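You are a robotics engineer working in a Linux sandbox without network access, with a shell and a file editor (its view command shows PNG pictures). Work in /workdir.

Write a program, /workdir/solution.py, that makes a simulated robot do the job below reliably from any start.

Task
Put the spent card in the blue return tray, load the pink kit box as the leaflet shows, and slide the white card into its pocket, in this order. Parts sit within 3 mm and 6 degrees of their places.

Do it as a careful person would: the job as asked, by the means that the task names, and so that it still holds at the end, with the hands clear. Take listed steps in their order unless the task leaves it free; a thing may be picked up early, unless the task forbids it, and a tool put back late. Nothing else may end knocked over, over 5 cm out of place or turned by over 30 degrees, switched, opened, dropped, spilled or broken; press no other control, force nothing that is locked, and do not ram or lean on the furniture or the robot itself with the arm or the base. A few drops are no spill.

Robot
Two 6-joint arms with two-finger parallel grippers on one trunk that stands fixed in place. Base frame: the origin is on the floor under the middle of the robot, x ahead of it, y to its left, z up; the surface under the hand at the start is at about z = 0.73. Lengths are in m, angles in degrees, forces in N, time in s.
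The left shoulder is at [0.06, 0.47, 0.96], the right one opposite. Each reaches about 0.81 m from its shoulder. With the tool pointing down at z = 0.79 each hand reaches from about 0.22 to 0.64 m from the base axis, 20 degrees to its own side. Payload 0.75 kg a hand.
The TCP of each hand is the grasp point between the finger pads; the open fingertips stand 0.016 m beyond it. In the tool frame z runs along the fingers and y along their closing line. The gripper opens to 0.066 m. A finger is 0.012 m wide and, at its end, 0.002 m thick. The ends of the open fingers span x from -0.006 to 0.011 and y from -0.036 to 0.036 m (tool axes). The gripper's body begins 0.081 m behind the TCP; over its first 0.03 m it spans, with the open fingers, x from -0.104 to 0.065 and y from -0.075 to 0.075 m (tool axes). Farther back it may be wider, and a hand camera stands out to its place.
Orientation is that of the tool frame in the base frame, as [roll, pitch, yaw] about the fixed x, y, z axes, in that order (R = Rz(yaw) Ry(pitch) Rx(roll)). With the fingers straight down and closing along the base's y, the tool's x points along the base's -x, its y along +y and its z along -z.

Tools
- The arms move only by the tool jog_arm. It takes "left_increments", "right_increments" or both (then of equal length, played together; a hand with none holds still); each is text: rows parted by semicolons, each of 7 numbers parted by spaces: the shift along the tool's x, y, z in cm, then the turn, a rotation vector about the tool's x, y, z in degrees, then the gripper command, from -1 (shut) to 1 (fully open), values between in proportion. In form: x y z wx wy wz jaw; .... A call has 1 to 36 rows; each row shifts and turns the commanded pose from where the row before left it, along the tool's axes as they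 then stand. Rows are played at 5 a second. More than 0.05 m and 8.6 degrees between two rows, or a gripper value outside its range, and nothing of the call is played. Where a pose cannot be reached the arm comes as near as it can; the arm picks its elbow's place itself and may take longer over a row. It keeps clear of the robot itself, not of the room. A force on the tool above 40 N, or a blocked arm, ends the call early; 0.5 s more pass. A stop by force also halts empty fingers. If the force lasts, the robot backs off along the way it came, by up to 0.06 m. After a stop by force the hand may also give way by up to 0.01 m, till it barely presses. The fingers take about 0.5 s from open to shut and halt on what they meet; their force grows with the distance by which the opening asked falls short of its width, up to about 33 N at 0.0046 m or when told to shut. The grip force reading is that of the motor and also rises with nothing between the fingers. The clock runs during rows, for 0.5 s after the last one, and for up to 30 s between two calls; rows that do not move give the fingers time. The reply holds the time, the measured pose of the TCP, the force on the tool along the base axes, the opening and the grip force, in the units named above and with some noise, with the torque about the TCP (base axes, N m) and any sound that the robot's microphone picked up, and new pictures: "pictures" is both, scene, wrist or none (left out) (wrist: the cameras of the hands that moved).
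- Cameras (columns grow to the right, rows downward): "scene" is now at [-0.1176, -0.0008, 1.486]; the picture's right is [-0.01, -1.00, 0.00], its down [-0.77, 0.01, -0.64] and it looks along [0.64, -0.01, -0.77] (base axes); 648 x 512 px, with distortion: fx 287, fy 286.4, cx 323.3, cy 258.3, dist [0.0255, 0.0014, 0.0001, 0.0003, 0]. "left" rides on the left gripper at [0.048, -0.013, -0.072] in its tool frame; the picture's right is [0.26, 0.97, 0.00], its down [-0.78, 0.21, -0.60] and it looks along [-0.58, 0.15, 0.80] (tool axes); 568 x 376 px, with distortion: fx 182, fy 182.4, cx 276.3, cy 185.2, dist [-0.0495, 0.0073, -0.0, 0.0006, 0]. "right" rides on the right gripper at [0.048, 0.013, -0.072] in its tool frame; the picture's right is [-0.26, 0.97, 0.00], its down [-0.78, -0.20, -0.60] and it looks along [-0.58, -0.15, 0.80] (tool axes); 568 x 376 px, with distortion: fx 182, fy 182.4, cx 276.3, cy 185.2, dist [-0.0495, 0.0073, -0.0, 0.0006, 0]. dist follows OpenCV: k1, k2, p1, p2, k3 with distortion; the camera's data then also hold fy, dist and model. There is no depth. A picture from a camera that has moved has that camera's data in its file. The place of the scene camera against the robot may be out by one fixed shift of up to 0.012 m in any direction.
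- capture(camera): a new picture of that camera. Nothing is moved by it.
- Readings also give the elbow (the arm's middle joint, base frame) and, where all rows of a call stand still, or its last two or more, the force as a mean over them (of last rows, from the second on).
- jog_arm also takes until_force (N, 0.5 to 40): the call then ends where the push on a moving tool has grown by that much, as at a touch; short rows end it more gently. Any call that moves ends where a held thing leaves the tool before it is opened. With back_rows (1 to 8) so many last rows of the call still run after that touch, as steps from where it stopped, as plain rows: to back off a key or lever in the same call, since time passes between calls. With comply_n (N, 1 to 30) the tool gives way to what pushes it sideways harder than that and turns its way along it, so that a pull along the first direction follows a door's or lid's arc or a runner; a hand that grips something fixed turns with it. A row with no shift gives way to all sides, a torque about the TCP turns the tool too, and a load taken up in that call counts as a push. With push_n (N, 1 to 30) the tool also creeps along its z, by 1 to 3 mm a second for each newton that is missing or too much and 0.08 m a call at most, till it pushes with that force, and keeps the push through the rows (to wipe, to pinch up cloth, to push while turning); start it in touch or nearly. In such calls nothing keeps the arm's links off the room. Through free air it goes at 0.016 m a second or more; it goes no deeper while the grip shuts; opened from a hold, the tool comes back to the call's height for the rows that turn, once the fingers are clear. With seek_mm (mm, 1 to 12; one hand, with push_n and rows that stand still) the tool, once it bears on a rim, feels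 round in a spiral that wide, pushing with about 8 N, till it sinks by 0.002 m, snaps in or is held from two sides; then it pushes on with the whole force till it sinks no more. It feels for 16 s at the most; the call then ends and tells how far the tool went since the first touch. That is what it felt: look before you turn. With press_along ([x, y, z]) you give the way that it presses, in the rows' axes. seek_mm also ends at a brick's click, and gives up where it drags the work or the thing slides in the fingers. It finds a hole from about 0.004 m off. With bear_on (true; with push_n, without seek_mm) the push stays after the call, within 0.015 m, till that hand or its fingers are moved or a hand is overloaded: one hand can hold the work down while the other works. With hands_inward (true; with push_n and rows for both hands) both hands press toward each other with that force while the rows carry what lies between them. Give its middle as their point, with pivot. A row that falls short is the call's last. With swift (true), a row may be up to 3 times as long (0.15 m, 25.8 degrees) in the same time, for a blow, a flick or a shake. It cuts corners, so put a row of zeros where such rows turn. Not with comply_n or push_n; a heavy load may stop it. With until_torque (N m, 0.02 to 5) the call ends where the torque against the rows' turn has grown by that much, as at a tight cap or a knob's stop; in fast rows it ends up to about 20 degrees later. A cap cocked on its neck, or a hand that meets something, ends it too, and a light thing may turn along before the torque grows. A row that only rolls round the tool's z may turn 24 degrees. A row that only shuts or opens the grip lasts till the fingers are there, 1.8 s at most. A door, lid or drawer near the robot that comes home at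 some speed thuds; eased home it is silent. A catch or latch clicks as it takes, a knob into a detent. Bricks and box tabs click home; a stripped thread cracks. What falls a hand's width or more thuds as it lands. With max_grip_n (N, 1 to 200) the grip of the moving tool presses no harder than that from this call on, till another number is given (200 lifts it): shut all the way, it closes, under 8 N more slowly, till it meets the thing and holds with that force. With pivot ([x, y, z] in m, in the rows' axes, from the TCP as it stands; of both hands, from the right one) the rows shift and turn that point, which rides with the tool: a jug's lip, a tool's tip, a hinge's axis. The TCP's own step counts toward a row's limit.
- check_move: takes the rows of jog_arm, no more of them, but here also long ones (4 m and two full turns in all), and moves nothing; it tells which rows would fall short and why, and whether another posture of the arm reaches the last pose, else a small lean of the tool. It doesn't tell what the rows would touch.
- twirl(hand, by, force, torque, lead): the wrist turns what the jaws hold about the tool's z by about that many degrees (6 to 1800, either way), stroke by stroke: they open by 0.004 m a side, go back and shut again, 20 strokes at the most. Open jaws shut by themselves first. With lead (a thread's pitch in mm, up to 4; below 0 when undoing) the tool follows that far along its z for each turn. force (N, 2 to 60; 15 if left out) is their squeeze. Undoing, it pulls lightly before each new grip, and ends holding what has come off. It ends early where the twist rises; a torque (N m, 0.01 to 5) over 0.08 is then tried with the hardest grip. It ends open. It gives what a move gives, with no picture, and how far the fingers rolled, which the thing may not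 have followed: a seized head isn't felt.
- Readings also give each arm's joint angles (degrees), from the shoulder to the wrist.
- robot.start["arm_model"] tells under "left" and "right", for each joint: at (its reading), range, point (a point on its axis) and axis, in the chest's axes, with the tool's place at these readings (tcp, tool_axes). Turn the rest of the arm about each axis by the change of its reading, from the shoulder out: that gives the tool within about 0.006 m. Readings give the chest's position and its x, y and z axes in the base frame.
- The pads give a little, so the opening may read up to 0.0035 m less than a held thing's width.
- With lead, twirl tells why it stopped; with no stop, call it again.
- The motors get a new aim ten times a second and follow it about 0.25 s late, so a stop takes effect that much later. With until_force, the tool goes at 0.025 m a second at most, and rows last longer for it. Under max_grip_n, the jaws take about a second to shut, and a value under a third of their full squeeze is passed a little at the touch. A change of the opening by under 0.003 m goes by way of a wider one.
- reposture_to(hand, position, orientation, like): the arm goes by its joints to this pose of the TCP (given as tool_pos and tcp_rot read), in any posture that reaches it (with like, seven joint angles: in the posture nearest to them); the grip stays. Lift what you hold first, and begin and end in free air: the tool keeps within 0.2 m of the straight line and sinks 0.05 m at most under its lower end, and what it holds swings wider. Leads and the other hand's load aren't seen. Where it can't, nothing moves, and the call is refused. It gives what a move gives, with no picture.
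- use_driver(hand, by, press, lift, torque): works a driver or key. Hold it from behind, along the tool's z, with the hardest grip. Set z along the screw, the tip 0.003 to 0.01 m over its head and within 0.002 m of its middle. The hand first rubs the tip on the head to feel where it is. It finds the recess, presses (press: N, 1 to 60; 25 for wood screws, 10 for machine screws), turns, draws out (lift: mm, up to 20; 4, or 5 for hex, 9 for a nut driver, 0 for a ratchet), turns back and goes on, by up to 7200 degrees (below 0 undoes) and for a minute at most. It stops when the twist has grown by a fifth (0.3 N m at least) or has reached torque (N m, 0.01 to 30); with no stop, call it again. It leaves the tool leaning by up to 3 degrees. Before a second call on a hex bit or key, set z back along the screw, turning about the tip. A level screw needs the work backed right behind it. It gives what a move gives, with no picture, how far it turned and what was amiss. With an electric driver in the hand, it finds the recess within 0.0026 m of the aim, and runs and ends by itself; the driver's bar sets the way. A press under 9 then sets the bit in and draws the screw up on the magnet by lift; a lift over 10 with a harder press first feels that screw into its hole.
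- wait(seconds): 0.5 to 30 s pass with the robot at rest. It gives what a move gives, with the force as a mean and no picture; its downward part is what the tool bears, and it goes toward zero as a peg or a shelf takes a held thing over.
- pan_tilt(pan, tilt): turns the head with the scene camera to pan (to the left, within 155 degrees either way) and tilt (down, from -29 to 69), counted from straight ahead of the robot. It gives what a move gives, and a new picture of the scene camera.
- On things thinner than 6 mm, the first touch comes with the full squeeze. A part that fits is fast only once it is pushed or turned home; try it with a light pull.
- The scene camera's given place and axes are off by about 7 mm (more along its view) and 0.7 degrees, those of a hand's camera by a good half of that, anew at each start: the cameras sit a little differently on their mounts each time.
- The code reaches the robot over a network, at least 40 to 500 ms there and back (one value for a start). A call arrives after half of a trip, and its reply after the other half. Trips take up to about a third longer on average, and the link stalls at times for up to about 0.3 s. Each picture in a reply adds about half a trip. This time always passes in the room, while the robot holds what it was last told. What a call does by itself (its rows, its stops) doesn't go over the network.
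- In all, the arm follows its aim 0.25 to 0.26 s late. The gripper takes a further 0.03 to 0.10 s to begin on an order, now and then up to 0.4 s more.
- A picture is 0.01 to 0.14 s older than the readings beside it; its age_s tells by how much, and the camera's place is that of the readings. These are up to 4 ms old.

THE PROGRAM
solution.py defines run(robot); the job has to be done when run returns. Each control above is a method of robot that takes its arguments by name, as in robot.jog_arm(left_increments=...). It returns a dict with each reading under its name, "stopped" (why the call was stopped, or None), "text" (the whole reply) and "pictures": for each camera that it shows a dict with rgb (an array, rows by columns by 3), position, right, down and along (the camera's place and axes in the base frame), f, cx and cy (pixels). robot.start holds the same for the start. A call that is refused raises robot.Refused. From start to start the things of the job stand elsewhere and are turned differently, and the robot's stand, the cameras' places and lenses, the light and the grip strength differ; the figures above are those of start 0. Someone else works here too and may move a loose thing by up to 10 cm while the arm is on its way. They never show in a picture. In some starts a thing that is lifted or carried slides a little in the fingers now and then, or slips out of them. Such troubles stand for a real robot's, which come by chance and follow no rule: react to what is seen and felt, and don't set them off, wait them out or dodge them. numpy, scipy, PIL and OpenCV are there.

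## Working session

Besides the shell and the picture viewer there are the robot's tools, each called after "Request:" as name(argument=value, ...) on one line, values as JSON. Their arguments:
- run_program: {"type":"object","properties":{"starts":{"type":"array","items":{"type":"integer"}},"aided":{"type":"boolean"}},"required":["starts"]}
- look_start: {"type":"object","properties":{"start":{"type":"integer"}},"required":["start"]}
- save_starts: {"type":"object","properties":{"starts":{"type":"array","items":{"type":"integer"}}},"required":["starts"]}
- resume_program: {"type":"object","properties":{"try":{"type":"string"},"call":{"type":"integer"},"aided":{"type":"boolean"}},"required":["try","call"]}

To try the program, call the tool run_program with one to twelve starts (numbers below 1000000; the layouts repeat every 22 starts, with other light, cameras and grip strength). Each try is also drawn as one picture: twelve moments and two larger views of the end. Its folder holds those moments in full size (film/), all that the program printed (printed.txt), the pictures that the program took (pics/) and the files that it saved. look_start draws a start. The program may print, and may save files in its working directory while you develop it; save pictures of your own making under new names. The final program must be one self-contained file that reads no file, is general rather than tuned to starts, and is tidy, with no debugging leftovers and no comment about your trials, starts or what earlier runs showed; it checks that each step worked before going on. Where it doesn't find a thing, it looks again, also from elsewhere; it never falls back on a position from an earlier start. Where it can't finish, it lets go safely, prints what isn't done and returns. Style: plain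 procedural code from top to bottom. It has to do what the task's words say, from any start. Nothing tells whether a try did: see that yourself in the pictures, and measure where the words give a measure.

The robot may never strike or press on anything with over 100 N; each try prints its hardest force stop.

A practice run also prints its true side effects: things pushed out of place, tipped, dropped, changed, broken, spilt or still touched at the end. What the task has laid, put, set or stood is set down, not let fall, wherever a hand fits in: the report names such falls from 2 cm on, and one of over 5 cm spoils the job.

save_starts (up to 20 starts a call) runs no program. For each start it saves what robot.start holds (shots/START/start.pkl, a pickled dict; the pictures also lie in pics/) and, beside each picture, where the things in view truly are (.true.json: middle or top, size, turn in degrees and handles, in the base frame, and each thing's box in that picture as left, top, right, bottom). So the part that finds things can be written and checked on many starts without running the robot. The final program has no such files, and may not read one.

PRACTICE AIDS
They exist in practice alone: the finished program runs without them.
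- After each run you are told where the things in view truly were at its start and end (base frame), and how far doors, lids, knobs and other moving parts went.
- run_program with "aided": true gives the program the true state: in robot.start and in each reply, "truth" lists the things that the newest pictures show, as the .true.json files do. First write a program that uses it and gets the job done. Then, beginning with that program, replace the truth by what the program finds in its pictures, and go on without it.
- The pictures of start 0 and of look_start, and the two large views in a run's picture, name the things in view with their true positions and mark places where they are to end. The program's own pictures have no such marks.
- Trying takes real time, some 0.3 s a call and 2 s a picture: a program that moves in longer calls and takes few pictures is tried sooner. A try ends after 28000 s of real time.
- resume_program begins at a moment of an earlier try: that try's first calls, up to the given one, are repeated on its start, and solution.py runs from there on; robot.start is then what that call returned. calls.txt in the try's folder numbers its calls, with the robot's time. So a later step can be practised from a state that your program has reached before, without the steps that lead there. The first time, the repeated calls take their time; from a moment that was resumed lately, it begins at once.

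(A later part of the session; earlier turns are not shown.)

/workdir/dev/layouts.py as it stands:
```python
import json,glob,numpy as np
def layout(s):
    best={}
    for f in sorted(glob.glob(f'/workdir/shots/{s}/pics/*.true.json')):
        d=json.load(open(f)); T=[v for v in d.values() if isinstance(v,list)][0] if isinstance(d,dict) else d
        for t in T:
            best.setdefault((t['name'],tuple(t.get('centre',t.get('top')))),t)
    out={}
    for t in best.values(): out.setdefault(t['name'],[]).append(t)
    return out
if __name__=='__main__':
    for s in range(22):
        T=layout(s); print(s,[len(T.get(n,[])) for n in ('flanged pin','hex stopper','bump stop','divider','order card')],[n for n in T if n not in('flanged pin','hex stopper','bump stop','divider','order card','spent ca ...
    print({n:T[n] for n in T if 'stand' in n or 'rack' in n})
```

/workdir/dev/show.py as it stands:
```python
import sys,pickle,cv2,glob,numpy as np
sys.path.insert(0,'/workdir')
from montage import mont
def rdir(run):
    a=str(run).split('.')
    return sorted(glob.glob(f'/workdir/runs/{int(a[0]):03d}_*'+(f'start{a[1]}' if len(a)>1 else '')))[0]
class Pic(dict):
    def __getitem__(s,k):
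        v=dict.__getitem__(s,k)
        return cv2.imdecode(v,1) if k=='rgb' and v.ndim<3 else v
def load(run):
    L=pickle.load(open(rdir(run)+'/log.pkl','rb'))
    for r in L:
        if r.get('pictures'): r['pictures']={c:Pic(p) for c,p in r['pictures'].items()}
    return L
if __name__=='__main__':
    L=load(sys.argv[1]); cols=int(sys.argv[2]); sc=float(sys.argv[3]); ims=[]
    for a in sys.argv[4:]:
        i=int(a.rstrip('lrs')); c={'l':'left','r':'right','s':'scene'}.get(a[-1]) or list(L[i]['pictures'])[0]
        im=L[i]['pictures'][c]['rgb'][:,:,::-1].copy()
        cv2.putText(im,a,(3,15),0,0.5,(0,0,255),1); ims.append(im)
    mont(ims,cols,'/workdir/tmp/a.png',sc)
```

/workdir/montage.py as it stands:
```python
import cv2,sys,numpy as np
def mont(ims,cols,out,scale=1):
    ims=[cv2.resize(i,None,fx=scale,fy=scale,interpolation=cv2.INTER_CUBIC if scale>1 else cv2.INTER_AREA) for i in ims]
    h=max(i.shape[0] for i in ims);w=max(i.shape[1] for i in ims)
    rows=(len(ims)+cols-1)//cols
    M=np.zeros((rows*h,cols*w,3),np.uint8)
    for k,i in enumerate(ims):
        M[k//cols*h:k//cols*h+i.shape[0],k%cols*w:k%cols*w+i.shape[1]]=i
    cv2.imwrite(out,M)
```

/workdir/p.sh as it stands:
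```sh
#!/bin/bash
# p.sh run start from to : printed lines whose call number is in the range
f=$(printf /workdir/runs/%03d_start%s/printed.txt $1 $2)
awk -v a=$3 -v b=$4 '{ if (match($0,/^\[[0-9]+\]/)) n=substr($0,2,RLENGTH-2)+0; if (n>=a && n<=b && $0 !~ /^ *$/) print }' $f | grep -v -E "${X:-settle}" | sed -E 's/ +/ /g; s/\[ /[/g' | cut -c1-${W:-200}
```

```bash
cd /workdir; grep -l "seek_mm\|push_n\|comply" dev/*.py src/*.py; cat dev/drops.py | head -30; cat dev/slides2.py | head -30; W=170 ./p.sh 18 53 420 640 | grep -v "part?\|fallen?" | grep -v "stage" | cut -c1-150 | head -70
```

```text
import sys,glob,pickle,os,numpy as np
lo=int(sys.argv[1])
for d in sorted(glob.glob('/workdir/runs/*')):
    if int(os.path.basename(d)[:3])<lo or not os.path.exists(d+'/log.pkl'): continue
    try: L=pickle.load(open(d+'/log.pkl','rb'))
    except Exception as e: continue
    ev=[]; n=0; prev=None
    for i,r in enumerate(L):
        held=[t for t in r.get('things',[]) if t['at']=='hand']
        k=(held[0]['kind'],held[0]['hand']) if held else None
        if k and k!=prev: n+=1
        prev=k
        txt=r.get('text','')
        if 'left the tool' in txt or 'thud' in txt: ev.append('%d %s %s%s'%(i,k,r['tag'][12:26],' thud'*('thud' in txt)))
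    print(os.path.basename(d),'carries',n,ev)
import sys; sys.path.insert(0,'/workdir/dev')
from off import *
import os
lo=int(sys.argv[1])
for d in sorted(glob.glob('/workdir/runs/*')):
    if int(os.path.basename(d)[:3])<lo or not os.path.exists(d+'/log.pkl'): continue
    L=pickle.load(open(d+'/log.pkl','rb')); prev=None; n=0
    for i,r in enumerate(L):
        held=[t for t in r.get('things',[]) if t['at']=='hand']
        if not held: prev=None; continue
        t=held[0]
        if prev is not None and prev['hand']==t['hand'] and prev['kind']==t['kind']:
            c=apply(inverse(prev['pose']),PAD); dlt=apply(t['pose'],c)-PAD
            if np.linalg.norm(dlt)>0.0045:
                j=max(k for k in range(i) if L[k]['call']=='jog_arm'); h=t['hand']; R=read_pose(L[j],h)[:3,:3]
                if L[j]['tag'].count('lower') and 'pin' in t['kind'] and 0: pass
                print(os.path.basename(d)[:3]+'.'+d.split('start')[1],i,t['kind'][:7],L[j]['tag'][12:24],'tool',(dlt*1e3).round(0),'world',(R@dlt*1e3).round(0),'rot',(untwist(t['pose']@inverse(prev['pose']))[3:]/DEG).round(0),'w',round(L[j][h+'_grip_width']*1e3,1))
        prev=t
[422] locate stopper (-104.5 -364.3 26.6 | yaw -3.1 lean 1.2) moved [0.88 2.24 -0.6 1.47 -0.39 -2.24] 77 0.88 0.83 ('nobox', 0) w 22.6
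[422] PLAN stopper (-104.5 -364.3 26.6 | yaw -3.1 lean 1.2) -3.2 right carry [-0.43 -0.04 22.16] (-70.5 -0.3 127.7 | yaw -97.4 lean 157.6) -> goal (-7
[424] locate stopper (-69.6 -0.5 132.9 | yaw -0.5 lean 0.8) moved [0.1 -0.09 0.15 0.36 -0. -0.8 ] 78 0.73 0.77 (128, 0.9) w 22.5
[427] locate stopper (-71.9 -2.7 111.4 | yaw -1.6 lean 0.8) moved [-0.18 -0.63 0.57 0.85 -0.02 -1.39] 78 0.85 0.73 (62, 0.95) w 22.5
[430] locate stopper (-70.5 -0.3 112.1 | yaw -0.2 lean 3.2) moved [0.11 -0.01 -0.44 -2.96 0.26 -0.19] 76 0.87 0.74 (90, 0.92) w 22.5
[433] locate stopper (-69.1 0.5 98.4 | yaw 0.7 lean 1.0) moved [0.66 0.01 0.07 0.1 -1.05 0.53] 50 0.80 0.66 ('nobox', 44) w 22.5
[436] locate stopper (-69.6 -0.2 98.8 | yaw -0.6 lean 1.1) moved [0.4 -0.22 1.8 -0.35 -1.01 -0.58] 79 0.87 0.77 (152, 0.89) 
[436] truth [([-71, 1, 97], -30.0, 0), ([-1, 1, 97], -150.0, 0), ([68, 2, 97], -149.0, 0)]
[436] PLAN bump stop (-36.1 -368.3 1.3 | yaw 0.0 lean 0.0) -5.3 right take [-0. 0. 23.] (-36.3 -368.8 32.9 | yaw -110.0 lean 156.0) -> goal (40.0 -110
[438] locate bump stop (-45.2 -362.0 3.8 | yaw -0.0 lean 0.0) moved [-9.08 6.31 2.47 -0.01 -0.01 -0. ] 85 0.80 0.75 ('nobox', 1) 
[440] locate bump stop (-45.2 -362.3 4.1 | yaw 0.0 lean 0.1) moved [-0.01 -0.34 0.31 -0.02 -0.03 -0. ] 172 0.76 0.74 ('nobox', 0) 
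[444] locate bump stop (-44.8 -364.7 26.0 | yaw 0.2 lean 1.4) moved [0.28 -1.26 1.91 0.87 -1.28 0.38] 71 0.77 0.72 ('nobox', 0) w 38.7
[444] PLAN bump stop (-44.8 -364.7 26.0 | yaw 0.2 lean 1.4) -4.4 right carry [0.75 3.02 21.97] (42.7 -109.3 130.5 | yaw -170.6 lean 157.2) -> goal (40
Setback: the right arm stopped in row 8 (right hand): the held thing left the tool; the commanded pose is now the measured one.
[445] SETBACK 678.8
[445] truth [([-31, -352, 4], -78.0, 0), ([-196, -529, 0], -17.0, 0)]
[446] reset right False
[458] truth [([-31, -352, 4], -78.0, 0), ([-196, -529, 0], -17.0, 0)]
[458] PLAN bump stop (-194.2 -528.4 0.4 | yaw 0.0 lean 0.0) -7.2 right take [-0. 0. 23.] (-194.3 -528.9 32.0 | yaw -100.0 lean 156.0) -> goal (40.0 -1
[460] locate bump stop (-200.5 -528.9 2.9 | yaw 0.0 lean 0.0) moved [-6.29 -0.55 2.46 -0. -0.01 -0. ] 85 0.78 0.76 ('nobox', 11) 
[462] locate bump stop (-200.7 -529.2 3.5 | yaw 0.0 lean 0.0) moved [-0.21 -0.28 0.58 0.01 -0.02 -0. ] 172 0.84 0.79 ('nobox', 7) 
[466] locate bump stop (-199.7 -529.8 25.5 | yaw 0.2 lean 1.8) moved [0.56 -0.46 0.31 -1.52 0.19 0.04] 72 0.92 0.84 ('nobox', 0) w 38.7
[466] PLAN bump stop (-199.7 -529.8 25.5 | yaw 0.2 lean 1.8) -4.8 right carry [-0.57 0.23 22.09] (39.5 -109.3 130.6 | yaw 170.0 lean 154.4) -> goal (4
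[469] locate bump stop (38.8 -112.6 132.3 | yaw -90.0 lean 2.2) moved [0.11 0.18 -0.11 2.18 -0.82 0.17] 72 0.88 0.80 (78, 0.91) w 38.7
[471] locate bump stop (38.2 -109.8 113.3 | yaw -90.0 lean 0.7) moved [0.09 -0.03 -0.09 -0.11 -0.13 0.06] 70 0.73 0.62 ('nobox', 50) w 38.7
[474] locate bump stop (39.7 -110.7 108.7 | yaw -90.2 lean 0.2) moved [0.24 0.31 -0.16 0.18 -0.16 0.05] 70 0.66 0.61 ('nobox', 49) w 38.7
[480] locate bump stop (39.8 -111.0 94.5 | yaw -89.6 lean 0.2) moved [-0.13 -0.58 0.4 -0.24 -0.06 0.04] 47 0.72 0.54 ('nobox', 39) w 38.7
[483] locate bump stop (39.8 -109.8 93.4 | yaw -90.0 lean 1.0) moved [-0.16 -0.17 -0.58 -0.79 0.61 -0. ] 64 0.74 0.58 (117, 0.83) 
[483] truth [([-31, -352, 4], -78.0, 0), ([39, -109, 94], -105.0, 0)]
[483] PLAN bump stop (-38.8 -353.0 39.4 | yaw -0.1 lean 172.4) -25.6 right take [-2.47 0. 17.53] (-27.5 -356.3 26.7 | yaw 162.9 lean 141.7) -> rest (-
[485] locate bump stop (-36.4 -353.0 31.4 | yaw 0.5 lean 173.6) moved [1.41 0.12 8.21 3.35 -12.32 0.01] 42 0.88 0.84 ('nobox', 0) 
[485] PLAN bump stop (-36.4 -353.0 31.4 | yaw 0.5 lean 173.6) -25.8 right take [2.47 0. 17.53] (-41.8 -348.5 22.4 | yaw 140.2 lean 141.4) -> rest (-13
[487] locate bump stop (-35.3 -356.9 33.8 | yaw 0.4 lean 179.1) moved [0.84 3.68 -2.72 -4.99 4.4 0. ] 78 0.87 0.83 ('nobox', 0) 
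[489] locate bump stop (-35.4 -357.7 33.5 | yaw 0.4 lean 179.0) moved [-0.07 0.76 0.28 -0.2 0.39 0. ] 160 0.78 0.81 ('nobox', 0) 
[493] locate bump stop (-31.4 -359.3 53.9 | yaw 0.4 lean 178.7) moved [3.02 2.2 0.65 1.63 -1.02 0.15] 69 0.56 0.63 ('nobox', 0) w 38.5
[495] locate bump stop (-35.5 -358.8 69.1 | yaw 0.4 lean 178.2) moved [0.55 0.26 0.38 1.1 -1.7 -0.11] 73 0.62 0.58 ('nobox', 0) w 38.5
[497] locate bump stop (-34.9 -357.4 55.4 | yaw 0.3 lean 179.5) moved [0.45 0.38 0.28 0.28 -0.08 0.04] 73 0.61 0.62 ('nobox', 0) w 38.5
[499] locate bump stop (-35.0 -357.0 42.3 | yaw 0.3 lean 178.7) moved [-0.05 -0.04 -0.02 -0.18 0.28 0.01] 73 0.73 0.65 ('nobox', 0) w 38.5
[502] locate bump stop (-34.0 -356.3 33.5 | yaw 0.6 lean 179.1) moved [0.09 0.09 0.02 0.03 -0.25 -0.03] 74 0.72 0.67 ('nobox', 0) w 38.5
Setback: the bump stop slid to the edge of the fingers.
[504] SETBACK 812.1
[504] truth [([-32, -348, 4], -77.0, 0), ([39, -109, 94], -105.0, 0)]
[504] PLAN bump stop (-35.4 -357.7 33.5 | yaw 0.4 lean 179.0) -26.5 right take [-2.47 0. 17.53] (-33.5 -368.0 19.7 | yaw 100.2 lean 136.0) -> rest (-1
[506] locate bump stop (-38.0 -347.6 28.0 | yaw 0.4 lean 177.5) moved [-2.58 -10.21 5.32 -1.43 0.43 0. ] 63 0.90 0.88 ('nobox', 0) 
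[508] locate bump stop (-38.1 -348.4 28.3 | yaw 0.4 lean 176.8) moved [-0.14 0.82 -0.25 -0.04 1.55 -0. ] 121 0.78 0.85 ('nobox', 0) 
[516] locate bump stop (-36.7 -342.3 48.2 | yaw 1.7 lean 174.2) moved [-2.91 -4.62 -2.75 -1.39 0.72 -0.36] 46 0.65 0.71 ('nobox', 0) w 40.8
[518] locate bump stop (-39.6 -347.3 60.3 | yaw 1.0 lean 178.0) moved [-0.76 -0.59 2.06 1.11 -0.98 0.03] 47 0.66 0.70 ('nobox', 0) w 40.8
[520] locate bump stop (-41.4 -349.3 43.6 | yaw 0.4 lean 177.5) moved [-0.27 -0.18 0.16 0.06 -1.27 0.25] 50 0.79 0.81 ('nobox', 0) w 40.6
[523] locate bump stop (-39.0 -347.8 36.4 | yaw 0.4 lean 178.1) moved [-0.36 -0.27 -0.36 3.27 -0.21 -0.27] 41 0.71 0.77 ('nobox', 0) w 40.6
[526] locate bump stop (-36.4 -347.9 29.5 | yaw 0.7 lean 177.5) moved [-0.75 0.89 0.32 0.91 -0.03 -0.41] 42 0.79 0.82 ('nobox', 0) w 40.6
Setback: the bump stop slid to the edge of the fingers.
[528] SETBACK 856.8
[528] truth [([-35, -348, 4], -68.0, 0), ([39, -109, 94], -105.0, 0)]
[528] PLAN bump stop (-38.1 -348.4 28.3 | yaw 0.4 lean 176.8) -33.7 right take [-1.75 0. 16.97] (-32.3 -355.2 17.2 | yaw 130.4 lean 153.1) -> rest (-1
[530] locate bump stop (-39.8 -348.6 27.2 | yaw 0.4 lean 176.1) moved [-1.65 0.21 1.06 -1.13 -0.47 0. ] 42 1.00 0.98 ('nobox', 0) 
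[532] locate bump stop (-39.6 -348.9 27.7 | yaw 0.4 lean 176.6) moved [0.14 0.25 -0.45 0.43 -0.38 0. ] 76 1.00 0.97 ('nobox', 0) 
[540] reset right False
Setback: the right hand missed the bump stop.
[541] SETBACK 888.6
[541] truth [([-37, -344, 4], -66.0, 0), ([39, -109, 94], -105.0, 0)]
[541] PLAN bump stop (-39.6 -348.9 27.7 | yaw 0.4 lean 176.6) -39.1 right take [-1.75 0. 16.97] (-36.5 -357.3 16.6 | yaw 110.3 lean 153.4) -> rest (-1
[543] locate bump stop (-41.6 -344.5 28.0 | yaw 0.4 lean 177.1) moved [-1.98 -4.32 -0.57 0.27 -0.69 0. ] 42 1.00 0.97 ('nobox', 0) 
[545] locate bump stop (-41.5 -345.2 28.7 | yaw 0.3 lean 178.1) moved [0.1 0.72 -0.75 1.02 -0.24 0. ] 74 0.88 0.93 ('nobox', 0) 
[553] locate bump stop (-45.1 -340.5 47.9 | yaw 1.7 lean 178.4) moved [-3.87 -4.82 -0.8 0.9 0.17 -0.37] 28 0.96 0.96 ('nobox', 0) w 40.7
[555] locate bump stop (-42.2 -346.8 63.1 | yaw 0.8 lean 178.7) moved [-0.05 0.18 0.03 0.75 -0.73 0.09] 29 1.00 0.97 ('nobox', 0) w 40.9
[557] locate bump stop (-42.7 -344.9 44.6 | yaw -1.2 lean 177.4) moved [1.19 -0.88 1.34 0.01 -1.11 0.9 ] 29 0.97 0.98 ('nobox', 0) w 39.4
[560] locate bump stop (-43.1 -345.2 34.6 | yaw 0.4 lean 178.4) moved [0.14 0.04 -0.02 0.48 -0.6 0.16] 28 1.00 0.98 ('nobox', 0) w 39.1
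[563] locate bump stop (-39.0 -343.7 32.9 | yaw 0.1 lean 178.9) moved [0.04 0.03 0.04 0.34 -0.46 0.09] 28 1.00 0.98 ('nobox', 0) w 39.1
Setback: the bump stop slid to the edge of the fingers.
[565] SETBACK 932.4
```

```bash
cd /workdir; export OPENBLAS_NUM_THREADS=1; python3 dev/drops.py 12 | cut -c1-260; cat dev/off.py; cat dev/feas.py | head -60
```

```text
012_start1 carries 0 []
012_start16 carries 0 []
012_start18 carries 0 []
012_start19 carries 0 []
012_start5 carries 0 []
012_start9 carries 0 []
013_start0 carries 6 []
013_start13 carries 11 ["292 ('bump stop', 'right') travel<hover<p thud"]
013_start3 carries 1 []
013_start4 carries 6 []
013_start6 carries 7 ["223 ('stopper', 'left') travel<hover<p thud"]
013_start8 carries 2 ["95 ('pin', 'right') travel<hover<p thud"]
014_start1 carries 4 []
014_start4 carries 5 []
014_start5 carries 2 ["81 ('divider', 'left') travel<hover<p"]
014_start6 carries 3 ["91 ('divider', 'right') t_go<take<fill thud"]
015_start28 carries 13 []
015_start38 carries 9 ["215 ('stopper', 'left') travel<hover<p", "240 ('stopper', 'left') travel<hover<p", "263 ('stopper', 'right') glide<lower<pu thud", "265 ('stopper', 'right') ke_stock<achie"]
015_start40 carries 14 []
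015_start41 carries 23 []
016_start28 carries 0 []
017_start28 carries 0 []
018_start44 carries 14 []
018_start45 carries 14 []
018_start47 carries 17 []
018_start49 carries 1 ["69 ('spent card', 'right') glide<rise<tak thud"]
018_start50 carries 11 ["158 ('pin', 'right') glide<settle<l", "374 ('stopper', 'right') travel<hover<p thud", '375 None d<follow<trave thud']
018_start53 carries 22 ["445 ('bump stop', 'right') travel<hover<p"]
018_start57 carries 14 []
018_start60 carries 15 []
018_start62 carries 18 ["261 ('stopper', 'right') glide<rise<tak"]
018_start63 carries 21 []
019_start45 carries 0 []
020_start44 carries 0 []
020_start63 carries 0 []
"""offline helpers: load a run's log into the solution's state"""
import sys,glob,pickle,types,numpy as np,cv2
sys.path.insert(0,'/workdir'); sys.path.insert(0,'/workdir/dev')
from show import load,rdir
from montage import mont
S=types.ModuleType('S')
exec(compile(''.join(open(f).read() for f in sorted(glob.glob('/workdir/src/*.py'))).replace('#DBG ',''),'SRC','exec'),S.__dict__)
S.dbg=print; S.world['res']=(0,0)
S.fmt=lambda P:'(%.1f %.1f %.1f | yaw %.1f lean %.1f)'%(*(P[:3,3]*1e3),S.yaw_of(P),S.lean_of(P))
globals().update({k:v for k,v in S.__dict__.items() if not k.startswith('__')})
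np.set_printoptions(suppress=True,linewidth=200,precision=2)
def state(L,i,calfrom=None):
    r=L[i]; c=L[calfrom if calfrom is not None else min(i+1,len(L)-1)]
    S.world.update(base=c["base"],head=c["head"],unseen=0,setbacks=0)
    for h in HANDS:
        S.arms[h]=dict(shoulder=np.array([0.06,0.47*SIDE[h],0.96]),cal=c['cal'][h][0].copy(),mount=c['cal'][h][1],held=None,sights=[],settled=True,jaw=1.)
    for k in range(i+1):
        if 'left_tool_pos' in L[k] or 'right_tool_pos' in L[k]: note(L[k])
    S.things[:]=[dict(t) for t in r.get('things',[])]
    for t in S.things:
        if t['at']=='hand': S.arms[t['hand']]['held']=t
def getview(L,i,cam,calfrom=None):
    state(L,i,calfrom); p=L[i]['pictures'][cam]; p=dict(p,rgb=p['rgb'])
    if cam=='scene': return as_view(p,S.world['head'])
    v=as_view(p,tool_of(cam)@mount_of(cam))
    for s in finger_solids(S.arms[cam]['width']): blank(v,v['free'],apply(inverse(mount_of(cam)),s))
    blank_arm(v,OTHER[cam])
    return dict(v,hand=cam,q=S.arms[cam]['q'])
def rectify(v,origin,ex,ey,xr,yr,ppm=5000,grid=.01,gamma=1):
    xs=np.arange(*xr,1/ppm); ys=np.arange(*yr,1/ppm)[::-1]
    P=np.array(origin)+xs[None,:,None]*np.array(ex)+ys[:,None,None]*np.array(ey)
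    uv=pixels(v,P).astype(np.float32)
    im=cv2.remap(v['rgb'],uv[...,0],uv[...,1],cv2.INTER_CUBIC)[:,:,::-1]
    im=(255*(im/255.)**gamma).astype(np.uint8).copy()
    for x in np.arange(np.ceil(xr[0]/grid)*grid,xr[1],grid):
        u=int((x-xr[0])*ppm); cv2.putText(im,'%d'%round(x*1e3),(u-8,12),0,.4,(0,255,0),1)
        for y in np.arange(np.ceil(yr[0]/grid)*grid,yr[1],grid):
            w=int((yr[1]-y)*ppm); cv2.circle(im,(u,w),1,(0,255,0),-1); cv2.putText(im,'%d'%round(y*1e3),(0,w+4),0,.4,(0,255,0),1)
    return im
def crop(v,centre,half=50,sc=6,pts=(),gamma=1):
    c=np.round(centre).astype(int); M=np.array([[sc,0,-(c[0]-half)*sc],[0,sc,-(c[1]-half)*sc]],float)
    im=cv2.warpAffine(v['rgb'][:,:,::-1],M,(2*half*sc,2*half*sc),flags=cv2.INTER_CUBIC)
    im=(255*(im/255.)**gamma).astype(np.uint8).copy()
    for k,P in enumerate(pts):
        for u in np.array(P).reshape(-1,2): cv2.circle(im,tuple(np.clip(M@[*u,1],-9999,9999).round().astype(int)),1,((0,0,255),(0,255,0),(255,100,0),(0,255,255))[k%4],-1)
    return im
def save(ims,cols,sc=1,name='a'): mont(ims,cols,f'/workdir/tmp/{name}.png',sc)
def truths(L,i=0):
    T0={}
    for t in L[i]['truth']: T0.setdefault(t['name'],[]).append(t)
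    return T0
import os,sys,time; sys.path.insert(0,'/workdir/dev')
from off import *
from layouts import layout
def setup(s):
    T=layout(s); B=np.array(T['spent card'][0]['centre'])*[1,1,0]+[.152,0,.73]
    L=load(7) if 'L7' not in globals() else L7; globals()['L7']=L
    state(L,62); S.world['base']=shift(*-B)
    for h in HANDS: S.arms[h]['cal'][:]=0
    S.things.clear()
    names={'flanged pin':'pin','hex stopper':'stopper','bump stop':'bump stop','divider':'divider','order card':'white card','spent card':'spent card'}
    for n,k in names.items():
        for t in T[n]:
            S.things.append(dict(kind=k,at='rest',pose=shift(*(np.r_[t['centre'][:2],t['foot_top_z'][0]]-B))@turn('z',t['yaw']+(90 if k in('divider','stopper') else 0))))
    t=T['blue return tray'][0];S.things.append(dict(kind='tray',at='rest',pose=shift(*(np.r_[t['top'][:2],.73]-B))@turn('z',t['yaw'])))
    return B
def tilt(g): return int(round(np.arctan2(-g['pose'][0,2],-g['pose'][2,2])/DEG))
def desc(g):
    p=apply(inverse(g['pose']),PAD)*1e3
    return '%s%d^%d%s'%(g['hand'][0].upper(),tilt(g),round(p[2]),'' if g['kind'] in NESTS else '@%d'%round(-p[0]))
def chainof(g,pl,goal):
    s=desc(g)
    while pl['at']!='goal': g,pl=pl['next']; s+='>'+desc(g)
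    return s+('s%d'%round(pl['short']*1e3) if pl['short'] else '')+'l'*('giver' in pl)
if __name__=='__main__':
  for s in [int(a) for a in sys.argv[1:]] or range(22):
    B=setup(s); t0=time.time(); out=[]
    d=[t for t in S.things if t['kind']=='divider']; w=[t for t in S.things if t['kind']=='white card'][0]
    S.things.append(dict(kind='stand',at='rest',pose=min(d,key=lambda t:np.linalg.norm(t['pose'][:3,3]-w['pose'][:3,3]))['pose']@shift(0,0,-.008)))
    goals=[(p['kind'],p) for p in goals_in_order()]; goals[0][1].update(tray_place())
    for k,goal in goals:
        if os.environ.get('K') and k not in os.environ['K']:
            [t for t in S.things if t['kind']==k and t['at']=='rest'][0].update(at='goal',pose=goal['pose']); continue
        c=[t for t in S.things if t['kind']==k and t['at']=='rest']; goal['kind']=k
        t,g,tool,pl=plan(c,goal,False) or plan(c,goal,True) or (c[0],None,None,None); m=S.world['merit']
        out.append('FAIL' if g is None else '%s(%.0f)'%(chainof(g,pl,goal),-m))
        t.update(at='goal',pose=goal['pose'])
    print(s,B[:2],' '.join(out),'%.0fs'%(time.time()-t0),flush=True)
```

```bash
cd /workdir; export OPENBLAS_NUM_THREADS=1; cat > /tmp/x.py <<'E'
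import pickle,numpy as np
for d,i in (('013_start13',292),('013_start6',223),('013_start8',95),('014_start5',81),('014_start6',91),('015_start38',215),('015_start38',240),('015_start38',263),('018_start50',158),('018_start50',374),('018_start53',445),('018_start62',261)):
    L=pickle.load(open('/workdir/runs/'+d+'/log.pkl','rb')); r=L[i]
    t=[t for t in r['things'] if t['at']=='hand'][0]; h=t['hand']
    j=max(k for k in range(i) if not any(t['at']=='hand' for t in L[k].get('things',[])))
    tt=lambda k:next(L[m]['t'] for m in range(k,0,-1) if L[m].get('t'))
    print(d,i,t['kind'],'t %.1f since grip %.1f'%(tt(i),tt(i)-tt(j)),'pos',r[h+'_tool_pos'],'w',r[h+'_grip_width'],'F',r[h+'_contact_force'],r[h+'_finger_force'],(r['stopped'] or '')[:22], [l for l in r['text'].split('\n') if 'thud' in l][:1])
E
python3 /tmp/x.py | cut -c1-260; ls runs/018_start50 runs/018_start53; cat runs/018_start53/*.txt | grep -i -m5 "slip\|drop\|fell"
```

```text
013_start13 292 bump stop t 582.9 since grip 5.5 pos [0.5568, -0.2479, 1.04] w 0.0 F [1.1, 1.5, 2.3] 17.1 stopped in row 11 (rig ['heard: thud']
013_start6 223 stopper t 441.7 since grip 9.4 pos [0.4455, -0.0503, 0.8843] w 0.0 F [-0.2, -0.2, -0.3] 20.1 stopped in row 27 (lef ['heard: thud']
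013_start8 95 pin t 204.5 since grip 13.1 pos [0.5847, 0.0531, 0.8891] w 0.0002 F [13.3, 11.2, -2.4] 25.7 stopped in row 9 (righ ['heard: thud']
014_start5 81 divider t 181.7 since grip 6.4 pos [0.4051, 0.3343, 0.9704] w 0.0 F [-0.4, -0.6, 2.9] 25.5 stopped in row 9 (left []
014_start6 91 divider t 182.5 since grip 22.8 pos [0.3383, -0.0924, 1.091] w 0.0 F [5.2, 6.3, 3.8] 19.9  ['heard: thud']
015_start38 215 stopper t 499.5 since grip 7.5 pos [0.2757, -0.1057, 1.0] w 0.0 F [0.9, -2.5, 3.4] 21.8 stopped in row 11 (lef []
015_start38 240 stopper t 591.6 since grip 5.6 pos [0.3104, -0.0061, 0.89] w 0.0001 F [0.9, -2.0, 0.8] 22.7 stopped in row 9 (left []
015_start38 263 stopper t 676.0 since grip 12.9 pos [0.2972, -0.1571, 0.7846] w 0.0 F [0.9, 1.9, 3.1] 21.6  ['heard: thud']
018_start50 158 pin t 303.3 since grip 16.4 pos [0.4497, 0.0657, 0.899] w 0.0001 F [-0.8, -1.3, 0.4] 25.9 stopped in row 1 (righ []
018_start50 374 stopper t 786.4 since grip 6.2 pos [0.2925, -0.1831, 0.8656] w 0.0 F [1.8, 2.5, 3.2] 23.8 stopped in row 14 (rig ['heard: thud']
018_start53 445 bump stop t 678.8 since grip 4.0 pos [0.5391, -0.2553, 0.8708] w 0.0 F [2.9, 0.6, 0.7] 18.7 stopped in row 8 (righ []
018_start62 261 stopper t 532.9 since grip 1.7 pos [0.5952, -0.3038, 0.7894] w 0.0 F [4.7, 1.1, 1.6] 21.5 stopped in row 4 (righ []
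runs/018_start50:
calls.txt
film
film.png
log.pkl
pics
printed.txt
solution.py

runs/018_start53:
calls.txt
film
film.png
log.pkl
pics
printed.txt
solution.py
```

```bash
cd /workdir; export OPENBLAS_NUM_THREADS=1; W=150 ./p.sh 18 45 560 612 | grep -v stage | cut -c1-170 | tail -22; cat dev/ev2.py; cat dev/ev3.py; cat dev/show.py | head -30
```

```text
[564] locate divider (-0.7 55.8 183.2 | yaw 179.9 lean 0.1) moved [0.43 0.21 -0.09 0.1 -0.13 -0.03] 154 0.88 0.84 (155, 0.97) w 2.2
[572] locate divider (1.8 53.0 161.0 | yaw -179.5 lean 0.5) moved [-0.17 0.44 0.12 0.25 -0.17 0.07] 157 0.92 0.84 (138, 0.97) w 2.2
[576] locate divider (-0.7 54.6 110.7 | yaw -179.6 lean 0.4) moved [0.11 0.55 1.46 0.18 -0.1 0.31] 146 0.92 0.86 (102, 1.0) w 2.2
[581] locate divider (3.5 54.9 94.0 | yaw -179.7 lean 0.5) moved [0.1 -0.02 -0.08 -0.2 0.11 0.1 ] 58 0.79 0.81 (124, 0.98) w 2.2
[585] locate divider (-2.2 56.4 73.1 | yaw -180.0 lean 1.1) moved [1.38 -0.37 -2. 0.04 -0.9 -0.2 ] 66 1.00 0.87 (136, 0.98) w 2.2
[589] locate divider (-1.1 55.8 74.6 | yaw -179.9 lean 0.2) moved [1.11 -0.84 0.59 0.15 -0.15 0.06] 109 0.90 0.94 (162, 0.63) 
[589] truth [([0, -53, 74], -90.0, 0), ([-1, 57, 74], -90.0, 0)]
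[589] PLAN white card (34.8 339.4 10.2 | yaw 165.0 lean 0.8) -0.2 left take [0. 0. 59.] (37.9 339.6 77.2 | yaw 165.0 lean 179.2) -> goal (-152.0 0.0 1
[592] locate white card (33.0 345.2 9.8 | yaw 166.5 lean 1.5) moved [3.16 -5.11 -0.29 -2.32 -0.02 1.51] 47 0.60 0.80 ('nobox', 0) 
[594] locate white card (33.2 347.9 9.6 | yaw 166.4 lean 3.4) moved [0.49 -2.68 -0.26 -1.94 -0.03 -0.09] 94 0.60 0.76 ('nobox', 0) 
[599] locate white card (35.5 343.6 47.9 | yaw 166.7 lean 3.2) moved [-7.5 2.33 -2.15 1.58 -1.61 -0.03] 91 0.87 0.65 ('nobox', 0) w 0.2
[599] PLAN white card (35.5 343.6 47.9 | yaw 166.7 lean 3.2) -0.1 left carry [8.71 -0.65 60.34] (-155.2 5.9 208.3 | yaw 89.7 lean 175.1) -> goal (-152
[605] locate white card (-154.8 -6.0 210.6 | yaw 89.8 lean 2.1) moved [-4.47 0.3 1.18 1.03 1.91 -0.33] 194 0.89 0.75 (99, 0.96) w 0.2
[610] locate white card (-159.1 -0.3 200.8 | yaw 89.2 lean 4.0) moved [0.9 -0.9 0.19 -0.79 -0.53 -0.21] 172 0.87 0.80 (110, 0.96) w 0.1
import sys; sys.path.insert(0,'/workdir/dev')
from off import *
DS=pickle.load(open('/workdir/tmp/ds1.pkl','rb'))
def view_of(o):
    v=dict(o['view']); v['rgb']=cv2.imdecode(v['rgb'],1); v['image']=v['rgb'].astype(np.float32); v['free']=cv2.imdecode(v['free'],0).astype(np.float32)/255; return v
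def test(kind,label,est=None,step=1,verbose=False):
    rng=np.random.default_rng(1); E=[]; S.things[:]=[]
    for o in [o for o in DS if o['kind']==kind][::step]:
        v=o.setdefault('v',None) or view_of(o); o['v']=v
        h=np.array([0,0,SIZES[kind][2]/2]); ray=unit(o['true']-v['pose'][:3,3]); P=o['P']
        if kind=='stopper': P=P@turn('z',(o['yaw']+30-yaw_of(P)+30)%60-30)
        P=shift(*(o['true']-apply(P,h)+ray*rng.normal()*.003))@P
        pads=inverse(P)@o['tool']@shift(*PAD)
        f=(est or (lambda v,k,P,pads:match([v],k,P,spread_of((3.5,.7,3.5),(1,3,1.5),pads),screens())))(v,kind,P,pads)
        e=(apply(f['pose'],h)-o['true'])*1e3; a=e@ray
        E.append((a,np.linalg.norm(e-a*ray),lean_of(f['pose'])-o['tilt'],f['clear'],(yaw_of(f['pose'])-o['yaw'])%60-30))
        o['f']=f
        if verbose and (abs(a)>verbose): print('  ',o['id'],np.array(E[-1]),'tilt %.0f'%(180-lean_of(o['tool'])))
    E=np.array(E); print(label,len(E),'ray mean %.2f sd %.2f p90 %.2f max %.1f'%(E[:,0].mean(),E[:,0].std(),np.percentile(np.abs(E[:,0]),90),np.abs(E[:,0]).max()),'lat %.2f'%np.sqrt((E[:,1]**2).mean()),'lean %.2f %.2f'%(E[:,2].mean(),E[:,2].std()),'clear %.2f min %.2f'%(E[:,3].mean(),E[:,3].min()),'spin %.1f'%np.sqrt((E[:,4]**2).mean()) if kind=='stopper' else '',flush=True)
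    return E
if __name__=='__main__':
    for k in NESTS: test(k,k)
from off import *
from inhand import NAMES
import os
for d in sorted(glob.glob('/workdir/runs/%s*'%sys.argv[1])):
    if not os.path.exists(d+'/log.pkl'): continue
    run=os.path.basename(d)[:3]+'.'+d.split('start')[1]; L=load(run)
    B=np.array([t for t in L[0]['truth'] if t['name']=='kit box'][0]['centre'])*[1,1,0]+[.0055,0,.73]
    for i,r in enumerate(L[:-3]):
        if r['call']=='capture' and r['tag'].startswith('hand_view<look<close_in') and L[i-1]['tag'].count('travel'):
            state(L,i); hand=list(r['pictures'])[0]; tool=tool_of(hand)
            pl=[k for k,t in enumerate(r['things']) if t['kind'] in('divider','white card','spent card') and t['at']=='rest']
            if not pl: continue
            pad=apply(tool,PAD); k=min(pl,key=lambda k:abs(apply(inverse(r['things'][k]['pose']),pad)[1])+.1*np.linalg.norm(middle_of(r['things'][k])-pad)); t=r['things'][k]
            if abs(apply(inverse(t['pose']),pad)[1])>.015 or np.linalg.norm(middle_of(t)-pad)>.2: continue
            c=[x for x in r['truth'] if x['name']==NAMES.get(t['kind'],t['kind'])]
            if not c: continue
            x=min(c,key=lambda x:np.linalg.norm(np.array(x['centre'])-B-middle_of(t))); Tp=shift(*(np.array(x['centre'])-B))@turn('z',x['yaw']+90*(t['kind']=='divider'))
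            out=[]; pin=apply(inverse(t['pose']),pad)*[1,0,0]+[0,0,.062]
            for j in(i,i+1,i+3):
                if len(L[j]['things'])<=k: break
                P=L[j]['things'][k]['pose']; M=inverse(Tp)@P
                out.append('%5.1f %5.1f z%4.1f yaw%5.1f lean%5.1f'%(apply(M,(0,0,size_of(t)[2]/2))[0]*1e3,apply(M,pin)[1]*1e3,apply(M,(0,0,size_of(t)[2]/2))[2]*1e3,(yaw_of(M)+90)%180-90,M[1,2]/DEG))
            print(run,'%3d'%i,t['kind'][:5],hand[0],'t%d'%x['tilt'],' | '.join(out))
import sys,pickle,cv2,glob,numpy as np
sys.path.insert(0,'/workdir')
from montage import mont
def rdir(run):
    a=str(run).split('.')
    return sorted(glob.glob(f'/workdir/runs/{int(a[0]):03d}_*'+(f'start{a[1]}' if len(a)>1 else '')))[0]
class Pic(dict):
    def __getitem__(s,k):
        v=dict.__getitem__(s,k)
        return cv2.imdecode(v,1) if k=='rgb' and v.ndim<3 else v
def load(run):
    L=pickle.load(open(rdir(run)+'/log.pkl','rb'))
    for r in L:
        if r.get('pictures'): r['pictures']={c:Pic(p) for c,p in r['pictures'].items()}
    return L
if __name__=='__main__':
    L=load(sys.argv[1]); cols=int(sys.argv[2]); sc=float(sys.argv[3]); ims=[]
    for a in sys.argv[4:]:
        i=int(a.rstrip('lrs')); c={'l':'left','r':'right','s':'scene'}.get(a[-1]) or list(L[i]['pictures'])[0]
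        im=L[i]['pictures'][c]['rgb'][:,:,::-1].copy()
        cv2.putText(im,a,(3,15),0,0.5,(0,0,255),1); ims.append(im)
    mont(ims,cols,'/workdir/tmp/a.png',sc)
```

```bash
cd /workdir; export OPENBLAS_NUM_THREADS=1; python3 - <<'E'
import sys; sys.path.insert(0,'dev')
from show import load
L=load('18.45')
print([(i,list(r['pictures'])[0][0]) for i,r in enumerate(L[:606]) if r.get('pictures') and (i>588 or 36<i<52)])
print([t for t in L[0]['truth'] if t['name'] in('slotted stand','order card','divider','picking tray','blue return tray')])
E
python3 dev/show.py 18.45 2 1 592 594 598 604
```

```text
[(38, 'l'), (40, 's'), (42, 'r'), (44, 'r'), (46, 's'), (48, 'r'), (50, 'r'), (589, 'r'), (592, 'l'), (594, 'l'), (598, 'l'), (599, 's'), (602, 'r'), (603, 'l'), (604, 'r'), (605, 's')]
[{'name': 'blue return tray', 'top': [0.656, -0.356, 0.733], 'size': [0.223, 0.098], 'yaw': -68.0}, {'name': 'divider', 'centre': [0.588, 0.488, 0.786], 'size': [0.003, 0.262, 0.096], 'yaw': -105.0, 'tilt': 0, 'foot_top_z': [0.738, 0.834]}, {'name': 'divider', 'centre': [0.575, 0.44, 0.786], 'size': [0.003, 0.262, 0.096], 'yaw': -105.0, 'tilt': 0, 'foot_top_z': [0.738, 0.834]}, {'name': 'order card', 'centre': [0.562, 0.391, 0.775], 'size': [0.21, 0.001, 0.074], 'yaw': -15.0, 'tilt': 1, 'foot_top_z': [0.738, 0.812]}, {'name': 'picking tray', 'centre': [0.42, -0.315, 0.735], 'size': [0.215, 0.185, 0.01], 'yaw': -90.0, 'tilt': 0, 'foot_top_z': [0.73, 0.74]}]
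```

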